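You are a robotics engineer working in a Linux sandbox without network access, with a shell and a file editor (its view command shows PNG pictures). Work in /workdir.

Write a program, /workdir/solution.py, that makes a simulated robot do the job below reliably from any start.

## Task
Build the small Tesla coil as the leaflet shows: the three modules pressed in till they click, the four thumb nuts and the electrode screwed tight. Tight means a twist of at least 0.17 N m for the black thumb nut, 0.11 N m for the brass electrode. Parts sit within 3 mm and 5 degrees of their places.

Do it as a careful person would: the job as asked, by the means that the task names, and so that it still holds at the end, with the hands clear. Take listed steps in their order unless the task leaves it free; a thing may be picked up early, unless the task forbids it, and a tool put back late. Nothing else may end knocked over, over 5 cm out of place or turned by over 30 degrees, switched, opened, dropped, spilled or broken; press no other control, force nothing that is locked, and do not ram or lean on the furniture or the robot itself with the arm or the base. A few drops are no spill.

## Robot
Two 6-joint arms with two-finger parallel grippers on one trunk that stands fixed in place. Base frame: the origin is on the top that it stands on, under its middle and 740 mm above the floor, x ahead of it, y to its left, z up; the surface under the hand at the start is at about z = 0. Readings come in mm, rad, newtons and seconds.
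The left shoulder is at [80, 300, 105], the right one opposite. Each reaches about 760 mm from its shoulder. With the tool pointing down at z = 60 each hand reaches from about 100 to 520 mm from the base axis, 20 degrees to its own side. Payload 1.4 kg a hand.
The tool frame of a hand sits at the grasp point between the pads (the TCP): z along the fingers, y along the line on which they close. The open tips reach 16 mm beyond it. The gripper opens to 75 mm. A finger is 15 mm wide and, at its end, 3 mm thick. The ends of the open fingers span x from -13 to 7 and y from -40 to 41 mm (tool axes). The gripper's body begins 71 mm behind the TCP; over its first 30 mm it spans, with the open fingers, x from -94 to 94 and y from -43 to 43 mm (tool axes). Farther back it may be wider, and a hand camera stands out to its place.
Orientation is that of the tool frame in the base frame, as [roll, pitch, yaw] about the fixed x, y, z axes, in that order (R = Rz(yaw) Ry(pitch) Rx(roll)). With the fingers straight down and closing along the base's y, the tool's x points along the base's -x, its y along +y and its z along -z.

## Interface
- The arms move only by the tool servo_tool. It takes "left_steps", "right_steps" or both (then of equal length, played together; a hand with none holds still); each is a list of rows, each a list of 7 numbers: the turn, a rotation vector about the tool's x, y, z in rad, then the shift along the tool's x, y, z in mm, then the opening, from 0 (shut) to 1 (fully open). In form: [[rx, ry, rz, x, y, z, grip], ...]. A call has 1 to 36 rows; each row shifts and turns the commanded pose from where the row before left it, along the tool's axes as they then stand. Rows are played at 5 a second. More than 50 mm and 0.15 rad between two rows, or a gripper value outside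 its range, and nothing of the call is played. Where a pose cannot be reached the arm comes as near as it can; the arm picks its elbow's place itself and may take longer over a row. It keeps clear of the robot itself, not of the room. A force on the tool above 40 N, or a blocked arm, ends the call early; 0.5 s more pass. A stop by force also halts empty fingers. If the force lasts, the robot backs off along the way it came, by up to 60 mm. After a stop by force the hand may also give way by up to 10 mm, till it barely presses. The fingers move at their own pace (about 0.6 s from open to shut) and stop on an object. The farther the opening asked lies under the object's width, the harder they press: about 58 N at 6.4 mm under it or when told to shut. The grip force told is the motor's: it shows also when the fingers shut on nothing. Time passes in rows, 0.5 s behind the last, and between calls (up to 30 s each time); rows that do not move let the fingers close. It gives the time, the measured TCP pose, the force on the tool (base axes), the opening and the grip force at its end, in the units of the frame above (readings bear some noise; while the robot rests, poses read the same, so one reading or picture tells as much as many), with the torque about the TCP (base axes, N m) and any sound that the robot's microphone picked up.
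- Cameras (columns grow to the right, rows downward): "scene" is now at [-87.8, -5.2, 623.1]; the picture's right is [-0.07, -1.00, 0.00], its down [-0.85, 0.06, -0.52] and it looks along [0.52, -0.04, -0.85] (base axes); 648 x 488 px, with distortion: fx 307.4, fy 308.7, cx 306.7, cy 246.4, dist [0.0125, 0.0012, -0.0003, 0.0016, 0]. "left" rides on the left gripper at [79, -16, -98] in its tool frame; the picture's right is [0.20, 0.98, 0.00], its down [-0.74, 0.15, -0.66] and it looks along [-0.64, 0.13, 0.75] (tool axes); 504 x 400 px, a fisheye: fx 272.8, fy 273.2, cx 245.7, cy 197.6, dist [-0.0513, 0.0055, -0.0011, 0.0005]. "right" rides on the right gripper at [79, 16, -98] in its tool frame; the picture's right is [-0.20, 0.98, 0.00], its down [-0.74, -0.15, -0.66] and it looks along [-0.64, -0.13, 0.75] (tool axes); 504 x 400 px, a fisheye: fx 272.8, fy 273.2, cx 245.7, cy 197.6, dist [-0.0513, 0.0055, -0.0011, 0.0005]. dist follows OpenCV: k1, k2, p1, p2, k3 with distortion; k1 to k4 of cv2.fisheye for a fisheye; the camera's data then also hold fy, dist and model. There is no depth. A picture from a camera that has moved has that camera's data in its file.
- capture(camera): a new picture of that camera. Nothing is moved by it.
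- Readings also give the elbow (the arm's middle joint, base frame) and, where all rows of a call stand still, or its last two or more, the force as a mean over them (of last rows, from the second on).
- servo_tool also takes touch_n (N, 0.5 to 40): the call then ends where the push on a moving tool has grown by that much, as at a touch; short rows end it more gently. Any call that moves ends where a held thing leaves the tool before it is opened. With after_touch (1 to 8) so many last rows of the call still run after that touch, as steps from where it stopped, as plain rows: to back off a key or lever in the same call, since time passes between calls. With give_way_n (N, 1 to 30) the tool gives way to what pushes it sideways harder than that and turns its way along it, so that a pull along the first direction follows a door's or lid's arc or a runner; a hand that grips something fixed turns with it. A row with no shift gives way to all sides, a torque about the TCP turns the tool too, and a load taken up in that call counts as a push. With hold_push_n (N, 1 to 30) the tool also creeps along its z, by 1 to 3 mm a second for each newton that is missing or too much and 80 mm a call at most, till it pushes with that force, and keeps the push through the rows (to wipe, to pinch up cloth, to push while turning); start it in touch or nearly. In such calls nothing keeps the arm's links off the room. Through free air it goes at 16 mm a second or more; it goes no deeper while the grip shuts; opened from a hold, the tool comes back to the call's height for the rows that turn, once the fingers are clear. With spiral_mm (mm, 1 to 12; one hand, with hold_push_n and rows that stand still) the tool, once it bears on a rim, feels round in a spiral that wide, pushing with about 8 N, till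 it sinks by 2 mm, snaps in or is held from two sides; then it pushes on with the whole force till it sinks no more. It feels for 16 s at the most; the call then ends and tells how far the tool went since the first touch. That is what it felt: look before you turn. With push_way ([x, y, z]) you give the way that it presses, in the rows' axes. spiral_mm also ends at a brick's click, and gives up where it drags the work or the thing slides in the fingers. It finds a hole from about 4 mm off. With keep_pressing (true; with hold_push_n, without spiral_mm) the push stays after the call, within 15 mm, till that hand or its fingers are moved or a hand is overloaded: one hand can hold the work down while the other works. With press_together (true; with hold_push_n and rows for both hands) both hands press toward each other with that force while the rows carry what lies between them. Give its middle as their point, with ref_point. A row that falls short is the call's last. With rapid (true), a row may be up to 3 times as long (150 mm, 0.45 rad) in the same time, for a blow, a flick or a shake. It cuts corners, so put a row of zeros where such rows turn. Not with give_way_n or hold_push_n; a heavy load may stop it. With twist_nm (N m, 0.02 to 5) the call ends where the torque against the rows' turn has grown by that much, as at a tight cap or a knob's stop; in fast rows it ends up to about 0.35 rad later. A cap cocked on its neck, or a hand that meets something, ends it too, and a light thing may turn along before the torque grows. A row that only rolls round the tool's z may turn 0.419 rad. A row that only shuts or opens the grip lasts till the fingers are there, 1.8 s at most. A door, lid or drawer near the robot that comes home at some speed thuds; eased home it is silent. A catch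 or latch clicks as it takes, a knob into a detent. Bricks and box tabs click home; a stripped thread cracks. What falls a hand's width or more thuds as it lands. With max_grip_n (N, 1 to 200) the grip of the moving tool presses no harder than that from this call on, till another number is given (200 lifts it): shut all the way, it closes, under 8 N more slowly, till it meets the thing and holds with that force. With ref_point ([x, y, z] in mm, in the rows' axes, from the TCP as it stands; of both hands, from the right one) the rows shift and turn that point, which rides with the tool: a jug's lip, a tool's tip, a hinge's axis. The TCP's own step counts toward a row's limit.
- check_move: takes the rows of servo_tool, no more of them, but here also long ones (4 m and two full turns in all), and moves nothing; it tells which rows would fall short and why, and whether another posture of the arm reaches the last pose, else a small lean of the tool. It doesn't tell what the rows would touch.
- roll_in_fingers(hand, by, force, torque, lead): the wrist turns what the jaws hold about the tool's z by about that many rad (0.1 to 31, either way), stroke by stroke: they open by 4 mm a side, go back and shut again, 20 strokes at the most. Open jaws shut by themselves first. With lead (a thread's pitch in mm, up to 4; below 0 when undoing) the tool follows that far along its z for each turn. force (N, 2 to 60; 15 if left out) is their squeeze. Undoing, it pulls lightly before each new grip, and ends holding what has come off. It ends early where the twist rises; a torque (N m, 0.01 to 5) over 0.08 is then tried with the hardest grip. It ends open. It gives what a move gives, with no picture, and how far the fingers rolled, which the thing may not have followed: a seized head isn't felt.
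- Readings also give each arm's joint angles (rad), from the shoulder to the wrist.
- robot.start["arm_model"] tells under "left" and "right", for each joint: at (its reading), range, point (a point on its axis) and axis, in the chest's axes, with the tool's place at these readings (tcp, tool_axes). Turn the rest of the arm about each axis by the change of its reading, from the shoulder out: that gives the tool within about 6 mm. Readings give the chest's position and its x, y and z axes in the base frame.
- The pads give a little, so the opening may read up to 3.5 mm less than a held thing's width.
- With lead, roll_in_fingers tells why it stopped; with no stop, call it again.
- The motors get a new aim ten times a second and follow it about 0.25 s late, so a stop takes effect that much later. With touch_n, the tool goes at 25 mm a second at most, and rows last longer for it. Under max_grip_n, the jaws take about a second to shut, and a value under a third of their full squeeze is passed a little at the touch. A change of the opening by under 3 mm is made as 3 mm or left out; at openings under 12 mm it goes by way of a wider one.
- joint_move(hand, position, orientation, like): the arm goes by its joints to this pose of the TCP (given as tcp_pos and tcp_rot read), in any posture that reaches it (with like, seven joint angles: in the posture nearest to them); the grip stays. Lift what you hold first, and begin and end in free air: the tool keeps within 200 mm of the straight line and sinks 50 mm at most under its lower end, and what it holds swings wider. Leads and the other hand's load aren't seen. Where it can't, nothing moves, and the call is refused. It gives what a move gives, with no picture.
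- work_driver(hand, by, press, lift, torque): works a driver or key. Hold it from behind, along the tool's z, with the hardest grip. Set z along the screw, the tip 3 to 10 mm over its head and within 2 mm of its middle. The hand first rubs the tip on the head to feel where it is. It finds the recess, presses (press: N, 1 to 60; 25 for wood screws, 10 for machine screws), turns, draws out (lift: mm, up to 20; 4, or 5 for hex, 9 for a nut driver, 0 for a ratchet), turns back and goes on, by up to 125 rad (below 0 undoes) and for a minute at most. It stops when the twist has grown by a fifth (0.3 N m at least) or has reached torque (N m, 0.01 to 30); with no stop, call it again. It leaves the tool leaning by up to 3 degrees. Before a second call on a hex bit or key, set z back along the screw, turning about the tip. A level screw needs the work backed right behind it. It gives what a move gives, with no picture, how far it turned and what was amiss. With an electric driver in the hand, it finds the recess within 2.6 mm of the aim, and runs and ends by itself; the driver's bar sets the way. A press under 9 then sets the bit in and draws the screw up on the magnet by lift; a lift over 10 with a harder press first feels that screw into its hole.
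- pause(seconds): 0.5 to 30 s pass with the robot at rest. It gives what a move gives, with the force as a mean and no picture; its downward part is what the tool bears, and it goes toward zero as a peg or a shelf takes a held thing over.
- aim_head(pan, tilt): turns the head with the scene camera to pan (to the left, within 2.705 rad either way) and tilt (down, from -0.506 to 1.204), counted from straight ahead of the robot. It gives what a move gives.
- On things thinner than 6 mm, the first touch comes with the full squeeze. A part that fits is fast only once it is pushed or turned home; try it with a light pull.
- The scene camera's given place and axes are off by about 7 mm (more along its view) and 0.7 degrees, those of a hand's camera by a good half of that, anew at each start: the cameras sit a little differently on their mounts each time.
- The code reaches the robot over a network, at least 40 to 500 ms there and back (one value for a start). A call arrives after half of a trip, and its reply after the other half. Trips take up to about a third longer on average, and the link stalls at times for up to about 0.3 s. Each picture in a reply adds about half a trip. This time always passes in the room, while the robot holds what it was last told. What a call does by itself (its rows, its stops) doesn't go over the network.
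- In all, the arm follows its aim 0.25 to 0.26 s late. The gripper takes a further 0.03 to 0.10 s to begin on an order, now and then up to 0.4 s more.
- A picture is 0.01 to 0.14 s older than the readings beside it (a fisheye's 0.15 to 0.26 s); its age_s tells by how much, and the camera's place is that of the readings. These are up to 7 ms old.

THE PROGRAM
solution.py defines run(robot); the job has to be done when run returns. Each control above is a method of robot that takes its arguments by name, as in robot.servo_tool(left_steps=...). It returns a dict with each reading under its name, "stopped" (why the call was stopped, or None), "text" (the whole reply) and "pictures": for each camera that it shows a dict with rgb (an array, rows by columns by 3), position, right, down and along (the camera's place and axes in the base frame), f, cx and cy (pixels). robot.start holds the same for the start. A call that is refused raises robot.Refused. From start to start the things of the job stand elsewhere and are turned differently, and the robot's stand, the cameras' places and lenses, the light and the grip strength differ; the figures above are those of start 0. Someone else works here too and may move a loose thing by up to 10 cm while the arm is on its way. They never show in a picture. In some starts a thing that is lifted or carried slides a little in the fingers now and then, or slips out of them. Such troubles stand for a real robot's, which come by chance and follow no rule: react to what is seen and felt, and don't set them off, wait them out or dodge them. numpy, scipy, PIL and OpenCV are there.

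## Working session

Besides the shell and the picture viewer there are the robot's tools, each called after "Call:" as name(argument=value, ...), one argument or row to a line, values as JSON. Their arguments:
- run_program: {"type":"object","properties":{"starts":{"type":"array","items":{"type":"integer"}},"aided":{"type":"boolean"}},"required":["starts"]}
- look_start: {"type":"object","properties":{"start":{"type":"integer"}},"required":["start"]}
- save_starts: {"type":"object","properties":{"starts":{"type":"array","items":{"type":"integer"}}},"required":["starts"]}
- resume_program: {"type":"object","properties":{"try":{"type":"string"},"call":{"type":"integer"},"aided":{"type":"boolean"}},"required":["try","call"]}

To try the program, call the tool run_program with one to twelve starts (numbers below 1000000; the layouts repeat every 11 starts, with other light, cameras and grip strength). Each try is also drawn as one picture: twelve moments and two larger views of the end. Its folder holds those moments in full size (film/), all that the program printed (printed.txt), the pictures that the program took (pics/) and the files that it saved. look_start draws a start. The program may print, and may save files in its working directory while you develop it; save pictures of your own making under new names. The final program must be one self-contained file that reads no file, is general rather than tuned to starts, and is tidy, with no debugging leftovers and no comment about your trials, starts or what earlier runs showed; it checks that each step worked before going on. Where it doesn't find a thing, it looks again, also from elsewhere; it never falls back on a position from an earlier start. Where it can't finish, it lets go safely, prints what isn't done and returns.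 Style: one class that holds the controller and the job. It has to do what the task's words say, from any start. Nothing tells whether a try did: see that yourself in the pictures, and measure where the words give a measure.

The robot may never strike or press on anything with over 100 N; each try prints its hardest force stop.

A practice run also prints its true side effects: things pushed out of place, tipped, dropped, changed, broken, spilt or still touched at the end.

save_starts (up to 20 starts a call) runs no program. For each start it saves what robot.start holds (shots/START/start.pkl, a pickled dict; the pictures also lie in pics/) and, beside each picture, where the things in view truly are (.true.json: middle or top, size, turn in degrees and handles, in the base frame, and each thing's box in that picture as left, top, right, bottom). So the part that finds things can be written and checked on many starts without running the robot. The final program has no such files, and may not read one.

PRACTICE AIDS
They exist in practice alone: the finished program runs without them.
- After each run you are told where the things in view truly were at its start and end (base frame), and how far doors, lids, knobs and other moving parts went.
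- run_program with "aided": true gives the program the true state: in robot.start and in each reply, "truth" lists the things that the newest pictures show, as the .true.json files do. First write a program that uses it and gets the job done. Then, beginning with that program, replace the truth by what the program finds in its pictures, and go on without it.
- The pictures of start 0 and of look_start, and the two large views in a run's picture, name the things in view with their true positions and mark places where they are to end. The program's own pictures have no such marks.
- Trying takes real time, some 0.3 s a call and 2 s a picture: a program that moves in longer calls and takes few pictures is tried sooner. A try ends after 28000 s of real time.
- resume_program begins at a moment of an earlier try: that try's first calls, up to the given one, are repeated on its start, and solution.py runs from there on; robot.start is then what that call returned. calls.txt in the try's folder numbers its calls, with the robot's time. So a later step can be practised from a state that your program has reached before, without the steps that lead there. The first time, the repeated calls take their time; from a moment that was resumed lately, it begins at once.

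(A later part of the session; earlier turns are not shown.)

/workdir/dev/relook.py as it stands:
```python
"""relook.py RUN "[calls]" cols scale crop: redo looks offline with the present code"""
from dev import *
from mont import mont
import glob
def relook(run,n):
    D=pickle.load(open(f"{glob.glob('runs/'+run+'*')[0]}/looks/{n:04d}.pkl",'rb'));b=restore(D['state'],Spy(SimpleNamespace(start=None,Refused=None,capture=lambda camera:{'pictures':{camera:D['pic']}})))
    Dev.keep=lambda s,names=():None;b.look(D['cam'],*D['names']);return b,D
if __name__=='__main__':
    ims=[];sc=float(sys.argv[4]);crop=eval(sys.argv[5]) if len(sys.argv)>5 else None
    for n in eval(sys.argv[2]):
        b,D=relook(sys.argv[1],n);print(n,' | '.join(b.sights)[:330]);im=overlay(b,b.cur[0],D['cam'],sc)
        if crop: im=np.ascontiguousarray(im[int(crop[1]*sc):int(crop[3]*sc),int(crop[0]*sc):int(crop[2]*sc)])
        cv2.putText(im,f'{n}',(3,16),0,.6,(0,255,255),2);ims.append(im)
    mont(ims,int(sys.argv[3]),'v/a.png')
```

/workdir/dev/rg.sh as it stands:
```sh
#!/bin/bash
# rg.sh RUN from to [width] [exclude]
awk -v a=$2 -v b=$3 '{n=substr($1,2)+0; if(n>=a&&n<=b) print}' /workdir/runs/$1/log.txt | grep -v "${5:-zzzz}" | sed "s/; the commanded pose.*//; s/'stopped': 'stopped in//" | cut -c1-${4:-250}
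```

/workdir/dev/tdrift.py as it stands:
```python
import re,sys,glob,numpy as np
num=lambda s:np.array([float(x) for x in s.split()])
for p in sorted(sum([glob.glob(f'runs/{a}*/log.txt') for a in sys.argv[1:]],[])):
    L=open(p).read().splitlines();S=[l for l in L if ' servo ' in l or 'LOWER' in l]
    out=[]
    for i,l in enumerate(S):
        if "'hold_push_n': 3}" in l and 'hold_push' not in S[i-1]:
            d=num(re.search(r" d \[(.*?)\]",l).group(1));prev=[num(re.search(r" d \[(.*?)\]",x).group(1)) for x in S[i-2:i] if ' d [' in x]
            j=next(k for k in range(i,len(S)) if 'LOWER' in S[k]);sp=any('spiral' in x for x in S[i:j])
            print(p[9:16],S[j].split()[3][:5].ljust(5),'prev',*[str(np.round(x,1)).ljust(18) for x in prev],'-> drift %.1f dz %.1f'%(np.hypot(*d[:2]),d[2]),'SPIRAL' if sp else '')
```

```bash
cd /workdir; cat dev/src/e_job.py
```

```text
    # ------------------------------------------------------------ finding the kit

    def raise_hands(self):
        """Lifts both hands from where they start to where they hide little."""
        rows = {}
        for hand in HANDS:
            start = self.reading(hand)
            up = flat(*start[:3, 3] + (0, 0, 70)) @ tool_turn(0, 0.35)
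            way = [raised(start, 15), up, self.rest_pose(hand, (280, 300, 300, 0, 0.8)), self.rest_pose(hand)]
            rows[hand + "_steps"] = self.rows(hand, way, 35.0)
        longest = max(map(len, rows.values()))
        self.command("servo_tool", **{key: steps + [[0.0] * 6 + [1.0]] * (longest - len(steps)) for key, steps in rows.items()})

    def missing(self):
        return [name for name in NAMES if self.things[name].lost]

    def enter(self, name, seat, spin=0.0):
        """Enters a thing as resting on a seat."""
        self.add(name, seat.kind, seat.parent, seat.local @ flat(0, 0, seat.thread, spin), (0.3, 0.3, 1.5, 0.004, 0.004, 0.004))
        self.things[name].step, self.things[name].done = seat.step, not seat.twist

    def search_seat(self, view, camera, name, seat):
        """Looks whether a lost thing rests on a seat. A module that has not clicked there counts as loose."""
        if all(np.linalg.norm(self.offset(other, seat)) > 9 for other in self.parts(seat.kind)):
            before = self.things[name]
            self.enter(name, seat._replace(step=before.step) if seat.kind in SOCKETS else seat)
            self.loosen(name, (0, 0, seat.thread, 0, 0, 0))
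            fit = self.fit(view, camera, name)
            if not (fit and fit.good and fit.match > 0.33):
                self.things[name] = before

    def search_missing(self, view, camera):
        """Seeks in a picture all that has no known place: on the seat that is next, on the rack and on the table.

        What was lost during the job may have toppled, so a hand goes to look closely at any trace of it.
        """
        if "leaflet" in self.missing() and camera == "scene":
            self.search_leaflet(view)
        for seat in self.to_do()[:1] + STORE:
            name = next((name for name in self.missing() if kind_of(name) == seat.kind), None)
            if name and seat.parent in self.parts():
                self.search_seat(view, camera, name, seat)
        for kinds in (("base", "deck", "rack"), ("toroid", "secondary", "primary"), (*SOCKETS, "insulator", "electrode", "collar", "nut")):
            names = [name for name in self.missing() if kind_of(name) in kinds and not (self.surveyed and kind_of(name) in TOPPLES)]
            if names:
                self.search(view, camera, names)
        fallen = [name for name in self.missing() if self.surveyed and KINDS[kind_of(name)].widths]
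        for name, spot in [(name, spot) for name in fallen for spot in self.traces(view, camera, name)[:3]]:
            if name in self.missing() and all(other != name or np.linalg.norm(spot - at) > 20 for other, at in self.inspected):
                self.inspected.append((name, spot))
                self.attempt(self.inspect, name, spot)

    def survey(self):
        """Finds what is missing: with the head's camera, the hands moved out of its way, then with the hands' own.

        A hand's first looks at the kit also tell how far off its readings are.
        """
        self.inspected = []
        for place in RESTS:
            if self.missing():
                for hand in HANDS:
                    self.park(hand, place)
                self.search_missing(self.capture("scene"), "scene")
        for (hand, arm), outlook in product(self.arms.items(), OUTLOOKS):
            if not arm.held and (arm.outlooks < 2 or set(self.missing()) - {"leaflet"}):
                self.attempt(self.look_out, hand, *outlook)
        self.surveyed = True

    def look_out(self, hand, swing, roll):
        """Looks over the table with a hand's camera, from as low as is safe."""
        arm, side = self.arms[hand], 1 if hand == "left" else -1
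        self.park(HANDS[hand == "left"])
        for (height, lean), out in product(((150, 0), (195, 0.2), (240, 0.4))[2 * ("secondary" in self.missing()):], (240, 200, 280)):
            pose = flat(*arm.foot[:2], height, side * swing) @ flat(out, 0) @ tool_turn(0, lean) @ flat(0, 0, 0, -side * roll)
            angles = self.angles(hand, pose)
            if joint_room(arm, angles) > 0.04 and self.clearance(hand, angles, self.obstacles(hand), arm.opening)[0] > 35:
                self.travel(hand, pose)
                view, arm.outlooks = self.capture(hand), arm.outlooks + 1
                self.study(view, hand)
                return self.search_missing(view, hand)

    def viewpoints(self, spot, distance):
        """A hand and two poses, well apart, from which its camera sees a spot."""
        options = []
        for hand, lean, yaw in product(HANDS, (0, 0.35, 0.7), np.arange(0, 6.28, np.pi / 6)):
            pose = frame(spot) @ tool_turn(yaw, lean) @ flat(0, 0, -distance)
            room = joint_room(self.arms[hand], self.angles(hand, pose))
            if room > 0.04 and not self.arms[hand].held:
                options.append((lean + 0.1 / room, hand, pose, carry(pose, self.things[hand + " camera"].local[:3, 3])))
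        things, chosen = [(self.body(name), self.pose(name)) for name in self.parts()], []
        for _, hand, pose, eye in sorted(options, key=lambda option: option[0]):
            if chosen and (hand != chosen[0][0] or np.linalg.norm(eye - chosen[0][2]) < 100):
                continue
            if cast(things, eye, unit(spot - eye)[None])[0][0] > np.linalg.norm(spot - eye) - 10 and min(self.clearance(
                    hand, self.angles(hand, pose), self.obstacles(hand, parked=True), FULL_OPENING)) > 15:
                chosen.append((hand, pose, eye))
        return [choice[:2] for choice in chosen[:2]]

    def inspect(self, name, spot):
        """Looks closely from two sides whether a lost thing is at a spot."""
        shots = []
        for hand, pose in self.viewpoints(spot, 50 + self.body(name).reach):
            self.park(HANDS[hand == "left"])
            self.travel(hand, pose)
            view = self.capture(hand)
            self.study(view, hand)
            shots.append(self.shot(view, hand, KINDS[kind_of(name)].colour))
        if shots:
            self.recognise(name, shots, spot)

    def check_table(self):
        """Looks whether the things on the table still stand where they stood, and enters anew those that are elsewhere."""
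        view = self.capture("scene")
        for name in self.parts():
            thing = self.things[name]
            fit = thing.parent is None and name != "leaflet" and self.fit(view, "scene", name)
            if fit and not fit.good and fit.fill < 0.5:
                thing.lost = True
                self.search(view, "scene", [name])
                thing.lost = False

    def confirm(self, hand, name, *others):
        """Looks at a thing. If it is not where it was, it counts as lost; so does its whole pile, if none of that is seen."""
        seen = self.look(hand, name, *others)
        firm = any(seen[other] for other in seen if self.bottom(other) == self.bottom(name))
        if seen[name] is False and not (firm and name == self.bottom(name)):
            self.things[name if firm else self.bottom(name)].lost = True
            raise RuntimeError(f"the {name} is not where it was")

    def doubt(self, name, distance):
        """Allows for a thing having been pushed over the table."""
        name = self.bottom(name)
        turn = distance / (30 + self.body(name).reach) if self.has_heading(name) else 0
        self.loosen(name, (distance, distance, 0, 0, 0, turn))

    # ------------------------------------------------------------ choosing hands and grips

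    def holds(self, hand, grip, poses, rise):
        """Those of a thing's poses at which a hand's joints allow this grip, as (cost, pose), cheapest first."""
        arm, found = self.arms[hand], []
        for pose in poses:
            tool = pose @ grip.tool
            if tool[2, 2] < -0.4 and joint_room(arm, arm_angles(arm, tool)) > -0.1 and all(
                    carry(tool, body.corners)[..., 2].min() > least for body, least in ((fingers(grip.opening), 2), (arm.bulk, 5))):
                low, high = (self.angles(hand, raised(tool, height)) for height in (0, rise))
                room = min(joint_room(arm, low), joint_room(arm, high))
                if room > 0.03 and all(other != hand or np.abs(low - angles).max() > 0.15 for other, angles in self.barred):
                    found.append((0.03 / room + 0.15 * abs(low[5]) + 0.5 * abs(low[4]), pose))
        return sorted(found, key=lambda hold: hold[0])

    def best_hold(self, hand, name, grip, holds, rise):
        """The cheapest of the holds that leaves room for the hand on its way down."""
        obstacles, best = self.obstacles(hand, name, parked=True), (np.inf, None)
        for cost, pose in holds:
            if cost >= best[0]:
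                break
            rooms = np.full(2, np.inf)
            for height in (0, rise / 2, rise):
                if rooms[0] > 1:
                    angles = self.angles(hand, raised(pose @ grip.tool, height))
                    rooms = np.minimum(rooms, self.clearance(hand, angles, obstacles, grip.width + 16))
            cost += 3 / rooms[0] + max(20 - rooms[1], 0) / 5 if rooms[0] > 1 else np.inf
            if cost < best[0]:
                best = (cost, pose)
        return best

    def plan(self, name, source, goals, entry=0):
        """The best hand and grip to take a thing from a pose to one of some others, or None."""
        rise = KINDS[kind_of(name)].rise + (0 if upright(source) else 12)
        rises, options, best = (rise, max(rise, entry + HOVER)), [], None
        for hand, grip in product(HANDS, (grips if upright(source) else slanting_grips)(kind_of(name))):
            takes = self.holds(hand, grip, alike(name, source), rises[0])
            puts = self.holds(hand, grip, goals, rises[1]) if takes else []
            if puts:
                options.append((grip.cost + takes[0][0] + puts[0][0], hand, grip, takes, puts))
        for least, hand, grip, takes, puts in sorted(options, key=lambda option: option[0]):
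            if best and least >= best.cost:
                break
            take = self.best_hold(hand, name, grip, takes, rises[0])
            put = self.best_hold(hand, name, grip, puts, rises[1]) if take[0] < np.inf else take
            if grip.cost + take[0] + put[0] < (best.cost if best else np.inf):
                best = SimpleNamespace(cost=grip.cost + take[0] + put[0], name=name, hand=hand, grip=grip, take=take[1],
                                       put=put[1], rise=rises[0])
        return best

    def plan_seating(self, name, seat, source=None):
        return self.plan(name, self.pose(name) if source is None else source, alike(name, self.seat_pose(seat)), seat.entry)

    def room_for(self, name, pose):
        """How far a thing would be from all else on the table."""
        others = [(self.body(other), self.pose(other)) for other in self.parts() if other != name]
        others += [self.arm_bodies(hand)[0] for hand in HANDS]
        return min(distance_between(self.body(name), pose, *other, 60) for other in others)

    def free_places(self, name, goal):
        """Free places for a thing on the table, those first that the hands reach well on its way to a goal."""
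        source, places = self.pose(name), []
        for x, y in product(range(140, 440, 30), range(-360, 361, 30)):
            pose = flat(x, y, 0, yaw_of(goal))
            room = self.room_for(name, pose)
            reaches = [[np.linalg.norm(at[:2, 3] - self.arms[hand].foot[:2]) for at in (source, goal, pose)] for hand in HANDS]
            strain = sum(max(abs(min(reaches, key=lambda reach: reach[end])[2] - 270), 80) for end in (0, 1))
            if room > 20:
                places.append((strain + 2000 / room + np.linalg.norm(pose[:3, 3] - source[:3, 3]) / 10, pose))
        return [pose for _, pose in sorted(places, key=lambda place: place[0])]

    def ways_to_rest(self, name, place, rest):
        """The poses in which a thing has room to rest so at a place."""
        poses = [place @ flat(0, 0, 0, yaw) @ rest for yaw in np.arange(0, 6.28, np.pi / 6)]
        return [pose @ flat(0, 0, 0, spin) for pose in poses if upright(rest) or self.room_for(name, pose) > 20
                for spin in ((0,) if upright(rest) else (0, np.pi))]

    def plan_stopover(self, name, seat):
        """The plan to set a thing on a place of the table from which it can be taken to its seat, or None."""
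        best = (np.inf, None)
        for tried, pose in enumerate(self.free_places(name, self.seat_pose(seat))[:30]):
            first = self.plan(name, self.pose(name), alike(name, pose))
            second = first and self.plan_seating(name, seat, pose)
            if second and first.cost + second.cost < best[0]:
                best = (first.cost + second.cost, first)
            if best[0] < 3 + tried / 2:
                break
        return best[1]

    def plan_righting(self, name, seat):
        """The plan to stand a toppled thing up on the table, or else to lay it so that this can be done next; or None."""
        steep = [grip for grip in slanting_grips(kind_of(name)) if -0.75 < grip.tool[2, 2] < -0.65]

        def handy(pose):
            return any(cost < 1 and self.best_hold(hand, name, grip, [(cost, at)], HOVER)[0] < 2 for hand, grip in product(HANDS, steep)
                       for cost, at in self.holds(hand, grip, alike(name, pose), 2 * HOVER))

        places = self.free_places(name, self.seat_pose(seat))
        for rest, first in product(rests(kind_of(name))[:3], (0, 24)):
            goals = [pose for place in places[first:first + 24:3] for pose in self.ways_to_rest(name, place, rest)]
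            plan = self.plan(name, self.pose(name), goals if upright(rest) else list(filter(handy, goals)))
            if plan:
                return plan
        return None

    # ------------------------------------------------------------ taking and placing

    def take(self, plan):
        """Goes to a thing, looking on the way down, grips it and lifts it."""
        name, hand, grip, arm = plan.name, plan.hand, plan.grip, self.arms[plan.hand]

        def aim(height):
            return raised(spun_like(name, self.pose(name), plan.take) @ grip.tool, height)

        self.park(HANDS[hand == "left"])
        arm.opening = grip.opening
        self.travel(hand, aim(plan.rise))
        for height, tolerance, doubt in ((plan.rise - HOVER + 8, 2.5, 3.0), (0, 1.8, 1.0), (0, 1.2, 0.5)):
            self.doubt(name, doubt)
            self.confirm(hand, name)
            if np.linalg.norm(gap(aim(0), self.pose(hand))[:2]) > (25 if height else 12):
                raise RuntimeError(f"the {name} has been moved")
            self.settle(hand, aim(height), tolerance, touch_n=15)
        thing = self.things[name]
        thing.local = thing.local @ inverse(self.pose(name)) @ spun_like(name, self.pose(name), plan.take)
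        self.follow(hand, [], opening=0, max_grip_n=200)
        thing.lost = True  # unless the fingers have it
        self.check_grip(hand, name, grip.width)
        thing.lost, arm.held, arm.held_width = False, name, grip.width
        self.hand_over(name, hand)
        self.centre_in_fingers(name, grip)
        self.glide(hand, raised(self.pose(hand), plan.rise))

    def centre_in_fingers(self, name, grip):
        """The pads have pushed a thing to their middle and turned it parallel to them."""
        thing = self.things[name]
        step = gap(inverse(grip.tool), thing.local)
        thing.local = nudge(thing.local, step * (0, 0, 0, 1, 0, 1), np.zeros(3))
        thing.local[1, 3] = inverse(grip.tool)[1, 3]
        self.loosen(name, (0.4, 0.6, 0.4, 0.005, 0.01, 0.005))

    def seat_pose(self, seat):
        return self.pose(seat.parent) @ seat.local

    def offset(self, name, seat):
        """Where a thing's foot is from its seat, in the axes of the seat's parent."""
        return (inverse(self.pose(seat.parent)) @ self.pose(name) - seat.local)[:3, 3]

    def over_seat(self, name, seat, model, height):
        """The tool's pose that holds a thing so far over the mouth of its seat."""
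        up = (seat.entry + height) * self.pose(seat.parent)[:3, 2]
        return frame(up) @ spun_like(name, self.seat_pose(seat), model) @ inverse(self.things[name].local)

    def line_up(self, hand, seat, model):
        """Brings the held thing by sight from over its seat to just short of it.

        Each move ends downward, so that the joints' friction does not take the hand aside when it goes on down.
        """
        name = self.arms[hand].held
        for height, tolerance, doubt in ((8, 2.0, 1.0), (3, 1.0, 0.3), (3, 0.9, 0.2)):
            self.loosen(name, doubt * np.array((1, 0.3, 1, 0.003, 0.02, 0.003)))
            if seat.parent:
                self.doubt(seat.parent, doubt)
                self.confirm(hand, seat.parent, name)
            else:
                self.look(hand, name)
            self.settle(hand, self.over_seat(name, seat, model, height), tolerance, run_up=(7, 6, 3))

    def press(self, hand, force, rows=3, **options):
        """Pushes straight down with a force."""
        way = [float(v) for v in -self.pose(hand)[2, :3]]
        still = [[0.0] * 6 + [self.arms[hand].opening / FULL_OPENING]] * rows
        return self.command("servo_tool", **{hand + "_steps": still}, hold_push_n=force, push_way=way, **options)

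    def ease(self, hand):
        """Takes the strain out of an arm that bears on something: a stop at a touch sets its aim to where it is."""
        self.glide(hand, raised(self.pose(hand), -3), 1.0, touch_n=0.5)

    def lower(self, hand, seat):
        """Lowers the held thing onto its seat, feeling round where it lands on the rim. Tells whether it got there."""
        name, clicks = self.arms[hand].held, seat.parent and seat.kind in SOCKETS

        def height():
            return self.offset(name, seat)[2] - seat.thread

        for _ in range(3):
            before = height()
            self.press(hand, 3, min(int(before / 3) + 4, 36))
            if height() > before - 3 or height() < 3.5:
                break
        heard = ""
        if seat.parent and height() > 4:
            reply = self.press(hand, 28 if clicks else 10, spiral_mm=3)
            heard = reply.get("heard") or ""
            if not reply["stopped"]:
                self.ease(hand)
        if clicks and "snap" not in heard and height() < 4.5:
            heard = self.press(hand, 30, 10).get("heard") or ""
            self.press(hand, 1, 5)
        return "snap" in heard if clicks else height() < 4

    def let_go(self, hand, seat):
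        """Leaves the held thing on its seat, lifts the hand and looks whether the thing stays."""
        name, self.arms[hand].held = self.arms[hand].held, None
        if seat.parent:
            self.enter(name, seat, yaw_of(spun_like(name, np.eye(4), inverse(self.seat_pose(seat)) @ self.pose(name))))
        else:
            self.add(name, seat.kind, None, levelled(name, self.pose(name), seat.local), (0, 0, 0.1, 0.001, 0.001, 0))
            self.doubt(name, 2)
        rise = max(KINDS[seat.kind].rise, seat.entry - seat.thread - KINDS[seat.kind].tips + HOVER) + 12 * (not seat.parent)
        self.glide(hand, raised(self.pose(hand), rise), opening=self.readings[hand + "_width"] + 15)
        self.confirm(hand, name)
        if seat.parent and self.offset(name, seat)[2] > seat.thread + 3.5:
            self.things[name].step = None
            raise RuntimeError(f"the {name} is not all the way down")

    def place(self, hand, seat, model):
        """Carries the held thing to a seat or a place on the table, where it is to stand like the model."""
        name = self.arms[hand].held
        self.travel(hand, self.over_seat(name, seat, model, HOVER))
        for _ in range(3):
            self.line_up(hand, seat, model)
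            if self.lower(hand, seat):
                return self.let_go(hand, seat)
            self.glide(hand, self.over_seat(name, seat, model, 15))
            self.loosen(name, SLIDE / 2)
        raise RuntimeError(f"the {name} does not go in")

    def put_down(self, hand):
        """Sets what a hand holds on a free place of the table, upright if it can."""
        name = self.arms[hand].held
        grip = Grip(inverse(self.things[name].local), self.arms[hand].held_width, self.arms[hand].held_width, 0)
        self.park(HANDS[hand == "left"])
        for rest, place in product(rests(kind_of(name)), self.free_places(name, self.rest_pose(hand))[:60]):
            cost, pose = self.best_hold(hand, name, grip, self.holds(hand, grip, self.ways_to_rest(name, place, rest), HOVER), HOVER)
            if cost < 4:
                return self.place(hand, Seat(kind_of(name), None, pose, 0), pose)
        raise RuntimeError(f"there is no place to set the {name} down")

    def on_seat(self, seat):
        """The thing that has been put on a seat, or None."""
        return next((name for name in self.parts(seat.kind) if self.things[name].step == seat.step), None)

    def next_move(self, seat):
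        """The plan that brings a thing nearer to a seat, and where it sets it down: on the seat, or on the table if
        it has toppled or no one hand can do it."""
        loose = [name for name in self.parts(seat.kind) if self.things[name].step is None]
        if not loose or seat.parent not in self.parts():
            raise RuntimeError(f"the {seat.parent if loose else seat.kind} is not to be seen")
        loose.sort(key=lambda name: np.linalg.norm(self.offset(name, seat)))
        standing = [name for name in loose if upright(self.pose(name))]
        toppled = [name for name in loose if name not in standing]
        for planner, names in ((self.plan_righting, toppled), (self.plan_seating, standing), (self.plan_stopover, standing)):
            for name in names:
                if plan := planner(name, seat):
                    return plan, seat if planner == self.plan_seating else Seat(seat.kind, None, plan.put, 0)
        raise RuntimeError(f"no hand can take a {seat.kind} to its place")

    def fill(self, seat):
        """Puts a thing on a seat."""
        for _ in range(5):
            self.check_table()
            plan, goal = self.next_move(seat)
            self.take(plan)
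            self.place(plan.hand, goal, plan.put)
            if goal is seat:
                return
        raise RuntimeError(f"the {seat.kind} does not get to its place")
```

```bash
cd /workdir; bash dev/rg.sh 031_start18 540 590 200; cat dev/multi.py
```

```text
#540 t1507 servo l 12 {'hold_push_n': 3} d [5.2 -4.1 -3.5][-1.5 -1.9 0.1] miss [5.2 -4.1 -3.5] F [-0 0 6] M [0.06 0.06 -0.03] w 20.7 g 53.8 {'e, trunk or arm so far': '39 N', 'stops so far': '12, the 
#541 t1510 servo l 11 {'hold_push_n': 3} d [0.2 -0.2 0.0][0.0 0.0 0.1] miss [0.2 -0.2 0.0] F [-0 -0 5] M [0.02 0.02 0.02] w 20.7 g 54.1 {'e, trunk or arm so far': '39 N', 'stops so far': '12, the hard
#542 t1514 servo l 3 {'hold_push_n': 10, 'spiral_mm': 3} d [1.2 -0.6 -23.7][-1.7 -1.6 -0.0] miss [1.2 -0.6 -23.7] F [-2 1 -3] M [-0.05 -0.05 -0.03] w 20.7 g 53.7 { row 3 (left hand): it sank and bears
#542 t1514 LOWER collar [0.1 0.3 26.7] -> [9.5 1.0 -0.0] tilt [-0.2 -4.4 0.0] True
#543 t1516 servo l 4  d [-0.9 -0.5 43.3][0.3 0.4 -0.2] miss [-0.9 -0.5 -1.0] F [-0 2 -3] M [-0.04 -0.02 -0.07] w 35.7 g 0.0 {'e, trunk or arm so far': '39 N', 'stops so far': '12, the hardest at 42 N'
#544 t1516 LOOK left collar : lef m0.92 f0.00 n146 s0.1 [0.0 0.0 0.0][0.0 -0.0 -0.0] | col m0.65 f0.82 n110 s0.7 [0.5 -0.2 0.5][0.0 -0.0 0.0] | dec m0.75 f0.92 n29 s0.5 [-0.3 0.3 -0.1][0.0 0.0 0.0] | 
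#544 t1516 ===== fill 14 collar [0.1 -0.0 0.9] real 44.8min [([267.0, 124.0, 199.0], -81.0, {'tilt': 0, 'foot_top_z': [193.0, 205.0]})]
#545 t1516 LOOK scene : 
#545 t1516 PLAN toroid ('right', '3.2', 'lean', 22, 'w', 28, '[18 41 62 75 -19 22]', '[59 16 55 84 -5 96]') 1.0s
#546 t1522 servo l 14  d [11.4 184.2 162.6][-11.0 -32.2 40.6] miss [-0.6 0.6 -1.6] F [-1 3 -3] M [-0.03 0.00 -0.06] w 35.7 g 0.0 {'e, trunk or arm so far': '39 N', 'stops so far': '12, the hardest at 
#547 t1529 servo r 28  d [148.5 186.4 -366.3][19.4 84.1 10.4] miss [1.7 -2.3 2.0] F [-0 -2 2] M [-0.04 -0.01 0.02] w 41.1 g 0.0 {'e, trunk or arm so far': '39 N', 'stops so far': '12, the hardest at 4
#548 t1529 LOOK right toroid : rig m0.65 f0.00 n141 s0.3 [0.0 -0.0 -0.0][0.0 -0.0 0.0] | tor m0.53 f0.77 n82 s1.0 [0.8 3.1 -0.1][0.0 -0.0 -0.0] | tor~W m0.53 f0.77 n82 s0.3 [1.0 3.2 -0.3][-0.0 -0.0 -0
#549 t1531 servo r 2 {'touch_n': 15} d [-1.9 4.7 -16.1][-0.2 0.9 -0.4] miss [-1.1 -1.0 0.3] F [1 -0 2] M [-0.04 0.04 0.04] w 41.1 g 0.1 {'e, trunk or arm so far': '39 N', 'stops so far': '12, the hard
#550 t1531 LOOK right toroid : rig m0.56 f0.00 n141 s0.2 [0.0 -0.0 -0.0][0.0 0.0 0.0] | tor!NO m0.17 f0.72 n91 s0.9 [-0.2 0.9 0.2][0.0 -0.0 0.0] | tor~W m0.58 f0.79 n89 s0.7 [-1.8 8.7 -0.3][-0.0 -0.0 
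#551 t1534 servo r 3 {'touch_n': 15} d [-1.5 10.7 -31.0][0.4 0.0 0.3] miss [-0.7 0.5 0.6] F [1 -0 4] M [-0.08 0.02 0.00] w 41.1 g 0.8 {'e, trunk or arm so far': '39 N', 'stops so far': '12, the hardes
#552 t1534 LOOK right toroid : rig m0.34 f0.00 n141 s0.4 [0.0 0.0 0.0][0.0 0.0 0.0] | tor m0.48 f0.80 n110 s3.8 [-0.9 2.8 0.8][0.0 -0.0 -0.0] | tor~W m0.52 f0.85 n106 s0.7 [0.2 5.1 -0.4][-0.0 0.0 -0.0
#553 t1535 servo r 1 {'touch_n': 15} d [-1.1 2.1 0.0][0.4 -0.0 -0.0] miss [-0.8 0.1 -0.4] F [5 0 4] M [-0.05 -0.02 0.00] w 41.1 g 0.9 {'e, trunk or arm so far': '39 N', 'stops so far': '12, the hardes
#554 t1536 servo r 1 {'max_grip_n': 200} d [-0.3 2.5 1.7][0.9 -0.2 0.0] miss [-0.3 2.5 1.7] F [4 -0 6] M [-0.03 -0.06 0.03] w 32.6 g 54.0 {'e, trunk or arm so far': '39 N', 'stops so far': '12, the ha
#554 t1536 Setback: the fingers missed the toroid.
#555 t1538 servo r 3  d [1.7 0.3 18.3][-0.5 0.0 0.1] miss [1.9 0.6 -6.8] F [1 0 -2] M [0.07 -0.01 0.05] w 46.6 g 0.1 {'e, trunk or arm so far': '39 N', 'stops so far': '12, the hardest at 42 N'}
#556 t1545 servo r 27  d [-147.0 -205.4 394.8][-20.7 -84.8 -11.1] miss [-4.8 1.6 0.9] F [-0 -1 2] M [0.02 0.05 0.04] w 46.6 g 0.1 {'e, trunk or arm so far': '39 N', 'stops so far': '12, the hardest at
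#557 t1545 LOOK scene : 
#557 t1545 SEARCH missing [] found [('toroid', '[412 -69 -0]')]
#558 t1545 LOOK scene : 
#558 t1545 PLAN toroid ('right', '3.2', 'lean', 22, 'w', 28, '[20 37 67 71 -19 25]', '[59 16 55 84 -4 96]') 1.0s
#559 t1553 servo r 26  d [139.2 196.6 -364.9][20.7 83.0 9.6] miss [4.8 -2.3 4.3] F [-0 -1 0] M [0.00 -0.01 0.01] w 40.8 g 0.1 {'e, trunk or arm so far': '39 N', 'stops so far': '12, the hardest at 42 
#560 t1553 LOOK right toroid : rig m0.64 f0.00 n142 s0.4 [0.0 -0.0 -0.0][0.0 0.0 0.0] | tor m0.52 f0.76 n82 s1.6 [2.8 4.8 -0.2][-0.0 0.0 -0.0] | tor~W m0.52 f0.76 n83 s0.5 [2.8 4.9 -0.4][-0.0 0.0 -0.0
#561 t1556 servo r 2 {'touch_n': 15} d [-4.9 8.4 -18.8][0.1 1.7 -0.2] miss [-2.8 0.9 0.0] F [0 -2 2] M [-0.06 0.05 0.02] w 40.8 g 0.1 {'e, trunk or arm so far': '39 N', 'stops so far': '12, the hardes
#562 t1557 servo r 1 {'touch_n': 15} d [3.3 -0.6 -1.3][0.4 -0.5 -0.4] miss [0.5 0.4 -1.3] F [-4 -0 0] M [-0.06 -0.01 -0.01] w 40.8 g 0.0 {'e, trunk or arm so far': '39 N', 'stops so far': '12, the har
#563 t1557 LOOK right toroid : rig m0.52 f0.00 n143 s0.3 [0.0 -0.0 -0.0][0.0 -0.0 0.0] | tor!NO m0.11 f0.59 n91 s0.4 [-0.1 -0.4 -0.1][-0.0 0.0 -0.0] | tor~W m0.55 f0.81 n84 s1.5 [10.7 18.8 -0.1][0.0 -
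#563 t1557 Setback: the toroid has been moved.
#564 t1559 servo r 3  d [0.5 0.0 21.6][0.0 0.2 0.0] miss [0.7 0.3 -3.4] F [-3 -1 -2] M [-0.02 -0.06 0.02] w 40.8 g 0.1 {'e, trunk or arm so far': '39 N', 'stops so far': '12, the hardest at 42 N'}
#565 t1559 LOOK scene : 
#565 t1559 PLAN toroid ('right', '3.2', 'lean', 22, 'w', 28, '[22 42 60 73 -19 28]', '[59 16 55 84 -4 96]') 1.0s
#566 t1562 servo r 2  d [8.9 19.2 -2.6][0.4 -0.5 0.2] miss [0.4 0.2 3.2] F [-6 -2 -2] M [-0.03 -0.05 0.02] w 40.8 g 0.0 {'e, trunk or arm so far': '39 N', 'stops so far': '12, the hardest at 42 N'}
#567 t1562 LOOK right toroid : rig m0.63 f0.00 n143 s0.4 [0.0 -0.0 -0.0][0.0 0.0 0.0] | tor m0.53 f0.79 n82 s0.6 [-0.9 1.7 -0.1][0.0 0.0 0.0] | tor~W m0.52 f0.79 n83 s0.2 [-0.9 1.8 -0.1][0.0 -0.0 0.0]
#568 t1564 servo r 2 {'touch_n': 15} d [-2.9 1.5 -16.5][-0.1 0.4 0.1] miss [-1.7 -0.3 1.1] F [-0 0 2] M [0.01 0.00 -0.06] w 40.8 g 0.0 {'e, trunk or arm so far': '39 N', 'stops so far': '12, the harde
#569 t1564 LOOK right toroid : rig m0.55 f0.00 n143 s0.3 [0.0 -0.0 0.0][0.0 0.0 0.0] | tor m0.52 f0.78 n88 s0.8 [0.7 0.5 0.0][0.0 -0.0 0.0] | tor~W m0.52 f0.79 n88 s0.3 [1.3 0.7 -0.2][-0.0 0.0 0.0] | 
#570 t1567 servo r 3 {'touch_n': 15} d [3.9 2.5 -28.8][0.1 -0.0 -0.0] miss [1.3 1.2 3.6] F [-0 -1 8] M [-0.26 -0.09 0.00] w 40.5 g 0.0 {'e, trunk or arm so far': '39 N', 'stops so far': '12, the harde
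#571 t1568 servo r 1 {'touch_n': 15} d [0.0 0.0 -0.8][0.3 -0.4 -0.5] miss [1.4 1.3 2.7] F [6 -0 12] M [-0.46 -0.12 0.05] w 40.5 g 0.0 {'e, trunk or arm so far': '39 N', 'stops so far': '12, the hardes
#572 t1569 servo r 1 {'touch_n': 15} d [-0.8 0.0 -0.7][0.1 -0.0 0.0] miss [0.6 1.3 2.0] F [4 -2 14] M [-0.46 -0.17 0.01] w 40.5 g 0.1 {'e, trunk or arm so far': '39 N', 'stops so far': '12, the hardes
#573 t1569 LOOK right toroid : rig m0.46 f0.00 n142 s0.4 [0.0 -0.0 -0.0][0.0 0.0 0.0] | tor m0.48 f0.81 n107 s2.5 [-1.9 0.5 -0.4][-0.0 0.0 -0.0] | tor~W m0.53 f0.81 n108 s0.9 [-2.8 1.3 -0.6][-0.1 0.0 
#574 t1571 servo r 1 {'touch_n': 15} d [-0.7 -0.2 -0.6][-0.1 0.0 0.0] miss [1.7 0.6 1.8] F [2 -4 14] M [-0.42 -0.17 0.02] w 40.5 g 0.1 {'e, trunk or arm so far': '39 N', 'stops so far': '12, the harde
#575 t1572 servo r 1 {'touch_n': 15} d [-0.6 0.0 -0.7][-0.3 0.1 0.2] miss [1.1 0.6 1.0] F [-1 -3 17] M [-0.43 -0.23 0.00] w 40.5 g 0.0 {'e, trunk or arm so far': '39 N', 'stops so far': '12, the harde
#576 t1573 servo r 1 {'touch_n': 15} d [-0.7 0.0 0.0][0.1 -0.1 -0.0] miss [0.5 0.6 1.0] F [4 -3 20] M [-0.59 -0.27 0.03] w 40.1 g 0.0 {'e, trunk or arm so far': '39 N', 'stops so far': '12, the hardes
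#577 t1574 servo r 1 {'max_grip_n': 200} d [-2.3 1.1 -0.4][0.4 0.3 0.5] miss [-2.3 1.1 -0.4] F [2 -3 16] M [0.03 -0.24 -0.05] w 30.9 g 53.7 {'e, trunk or arm so far': '39 N', 'stops so far': '12, the 
#577 t1574 Setback: the fingers missed the toroid.
#578 t1576 servo r 3  d [-3.2 -4.9 12.9][-2.2 0.5 0.2] miss [-3.1 -4.6 -12.2] F [-5 -2 -2] M [0.04 -0.01 -0.05] w 44.9 g 0.0 {'e, trunk or arm so far': '39 N', 'stops so far': '12, the hardest at 42 N
#579 t1582 servo r 28  d [-133.4 -223.7 398.6][-19.7 -84.0 -7.8] miss [1.0 2.9 -2.0] F [-2 -2 3] M [-0.03 0.12 0.04] w 44.9 g 0.1 {'e, trunk or arm so far': '39 N', 'stops so far': '12, the hardest at
#580 t1582 LOOK scene : 
#580 t1582 SEARCH missing [] found [('toroid', '[416 -43 -0]')]
#581 t1582 LOOK scene : 
#581 t1582 PLAN toroid ('right', '3.2', 'lean', 22, 'w', 28, '[23 40 63 72 -19 29]', '[59 16 55 84 -4 96]') 1.1s
#582 t1592 servo r 28  d [139.7 223.3 -360.3][20.8 81.8 8.8] miss [8.8 -3.0 6.0] F [2 0 1] M [-0.08 -0.04 0.01] w 41.1 g 0.0 {'heard': 'thud', 'e, trunk or arm so far': '39 N', 'stops so far': '12, th
#583 t1592 LOOK right toroid : rig m0.72 f0.00 n141 s0.3 [0.0 -0.0 -0.0][0.0 0.0 0.0] | tor m0.56 f0.87 n82 s1.2 [3.4 2.2 0.2][-0.0 -0.0 -0.0] | tor~W m0.57 f0.87 n82 s0.3 [3.5 2.3 0.0][-0.0 -0.0 -0.0
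#584 t1594 servo r 2 {'touch_n': 15} d [-7.0 5.0 -19.9][-0.1 1.9 -0.2] miss [-1.6 -0.5 0.3] F [-4 -1 -0] M [-0.02 0.00 0.00] w 41.1 g 0.0 {'e, trunk or arm so far': '39 N', 'stops so far': '12, the ha
#585 t1594 LOOK right toroid : rig m0.63 f0.00 n141 s0.2 [0.0 -0.0 -0.0][0.0 0.0 0.0] | tor m0.57 f0.86 n89 s0.2 [0.0 -0.1 -0.1][0.0 -0.0 -0.0] | tor~W m0.57 f0.86 n89 s0.1 [0.1 -0.2 -0.1][0.0 -0.0 0.
#586 t1597 servo r 3 {'touch_n': 15} d [2.0 0.7 -30.2][0.3 -0.1 -0.3] miss [0.3 -0.1 1.4] F [-2 0 1] M [-0.07 0.01 0.00] w 41.1 g 0.0 {'e, trunk or arm so far': '39 N', 'stops so far': '12, the hardes
#587 t1597 LOOK right toroid : rig m0.49 f0.00 n141 s0.3 [0.0 -0.0 -0.0][0.0 0.0 0.0] | tor m0.57 f0.81 n106 s1.8 [0.6 -1.2 0.4][0.0 -0.0 0.0] | tor~W m0.57 f0.81 n106 s0.2 [1.2 -1.1 0.1][0.0 -0.0 0.0
#588 t1599 servo r 1 {'touch_n': 15} d [-0.5 -0.1 -1.3][0.5 -0.2 0.1] miss [-0.7 1.2 -0.5] F [5 2 4] M [-0.15 0.07 -0.03] w 40.8 g 0.1 {'e, trunk or arm so far': '39 N', 'stops so far': '12, the harde
#589 t1600 servo r 1 {'touch_n': 15} d [0.8 -0.1 0.3][-0.0 -0.2 0.3] miss [0.1 1.1 -0.2] F [-4 -1 -0] M [0.02 0.06 0.02] w 41.1 g 0.1 {'e, trunk or arm so far': '39 N', 'stops so far': '12, the hardes
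#590 t1601 servo r 1 {'max_grip_n': 200} d [-0.4 1.8 1.7][0.7 -0.2 0.4] miss [-0.4 1.8 1.7] F [-2 -0 2] M [0.05 0.00 0.04] w 27.9 g 54.4 {'e, trunk or arm so far': '39 N', 'stops so far': '12, the har
"""multi.py cols scale crop RUN:call[:r|:a] ... (r = redo with the present code, a = no overlay)"""
from relook import *
ims=[];sc=float(sys.argv[2]);crop=eval(sys.argv[3])
for a in sys.argv[4:]:
    run,n,*m=a.split(':');n=int(n)
    if m==['r']: b,D=relook(run,n);print(a,' | '.join(b.sights)[:250])
    else: D=pickle.load(open(f"{glob.glob('runs/'+run+'*')[0]}/looks/{n:04d}.pkl",'rb'));b=restore(D['after'])
    im=overlay(b,make_view(D['pic']),D['cam'],sc,['none'] if m==['a'] else None)
    if crop: im=np.ascontiguousarray(im[int(crop[1]*sc):int(crop[3]*sc),int(crop[0]*sc):int(crop[2]*sc)])
    cv2.putText(im,a,(3,16),0,.6,(0,255,255),2);ims.append(im)
mont(ims,int(sys.argv[1]),'v/a.png')
```

```bash
cd /workdir; python3 dev/tdrift.py 031 | tail -30; nproc; free -g
```

```text
start15 insul prev [  1.2   2.1 -15.4] [ 0.4 -0.8 -6.7]   -> drift 1.1 dz -44.2 
start15 insul prev [1.3 1.4 0.9]      [ 0.3 -0.1 -5.5]   -> drift 0.8 dz -28.0 SPIRAL
start15 insul prev [ 2.1  0.2 -0.2]   [ 0.9  0.8 -5.4]   -> drift 1.3 dz -23.1 SPIRAL
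start15 insul prev [ 2.6  0.8 -1. ]   [-0.2  0.3 -5.5]   -> drift 0.6 dz -20.0 SPIRAL
start15 deck  prev [  3.2  -0.5 -15.5] [-1.7  1.1 -4.5]   -> drift 0.2 dz -10.9 
start15 nut   prev [ -1.1  -0.8 -16. ] [ 0.4 -1.  -5.2]   -> drift 0.9 dz -8.8 
start15 nut   prev [ -2.1  -2.7 -15.4] [ 2.8  0.4 -5.5]   -> drift 0.4 dz -5.9 
start15 prima prev [ 1.1  2.1 -0.4]   [-1.3  1.  -4.9]   -> drift 0.3 dz -14.1 
start18 insul prev [ 1.4 -0.3 -5.9]   [1.4 0.5 1.1]      -> drift 0.7 dz -30.6 SPIRAL
start18 insul prev [ -0.9   1.1 -14.7] [ 1.7 -0.7 -6.1]   -> drift 1.0 dz -31.3 SPIRAL
start18 insul prev [  4.6  -4.6 -11.9] [-0.6  1.5 -5.6]   -> drift 0.4 dz -30.8 SPIRAL
start18 insul prev [ -0.3   1.1 -13.4] [ 1.5 -0.1 -5.2]   -> drift 0.9 dz -24.5 SPIRAL
start18 deck  prev [  0.2  -1.8 -15.2] [ 1.2  0.4 -5.2]   -> drift 0.6 dz -11.0 
start18 nut   prev [ -1.3  -0.7 -16.4] [-0.3 -0.9 -5.9]   -> drift 0.3 dz -8.4 
start18 nut   prev [  0.3   2.2 -13.3] [ 1.5 -0.6 -6.8]   -> drift 0.2 dz -6.9 
start18 secon prev [ 0.5 -0.5 -5.7]   [-1.3  0.2 -0.1]   -> drift 1.9 dz -4.4 
start18 secon prev [ 0.1  1.6 -5.9]   [ 0.4 -1.6 -0.1]   -> drift 0.8 dz -16.9 
start18 colla prev [ 2.   1.9 -0.9]   [-1.  -1.6  0.1]   -> drift 6.6 dz -3.5 SPIRAL
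start18 elect prev [-1.3 -0.8 -6.1]   [1.5 1.  0.6]      -> drift 0.4 dz -8.9 
start19 tank  prev [-0.9  0.9 -1.7]   [ 0.1 -0.2  0.4]   -> drift 1.5 dz -2.2 
start19 tank  prev [ 0.8  2.1 -5.6]   [-1.2  0.4  0.3]   -> drift 0.4 dz -7.2 SPIRAL
start19 bridg prev [ -0.6  -2.6 -19.2] [ 2.2  2.5 -3.8]   -> drift 0.9 dz -4.7 SPIRAL
start19 insul prev [ 2.2  2.6 -5.1]   [-0.4 -1.5 -0.5]   -> drift 0.7 dz -24.8 SPIRAL
start19 insul prev [ -4.1  -4.4 -16.4] [ 2.4  2.7 -5.4]   -> drift 1.6 dz -25.4 SPIRAL
start19 insul prev [ 1.6 -0.5 -4.3]   [-1.7  0.5 -0.5]   -> drift 0.9 dz -12.9 SPIRAL
start19 insul prev [ -0.8  -0.2 -14.8] [ 0.3  0.  -6.7]   -> drift 1.0 dz 0.1 
start19 insul prev [-1.6  1.1 -7.6]   [-0.2  0.   1.8]   -> drift 0.7 dz -27.4 SPIRAL
2
               total        used        free      shared  buff/cache   available
Mem:               3           0           3           0           0           3
Swap:              0           0           0
```

```bash
cd /workdir; python3 dev/multi.py 3 1.0 None 031_start18:545 031_start18:548 031_start18:550 031_start18:552 031_start18:563 031_start18:573
```

```text
(no output)
```

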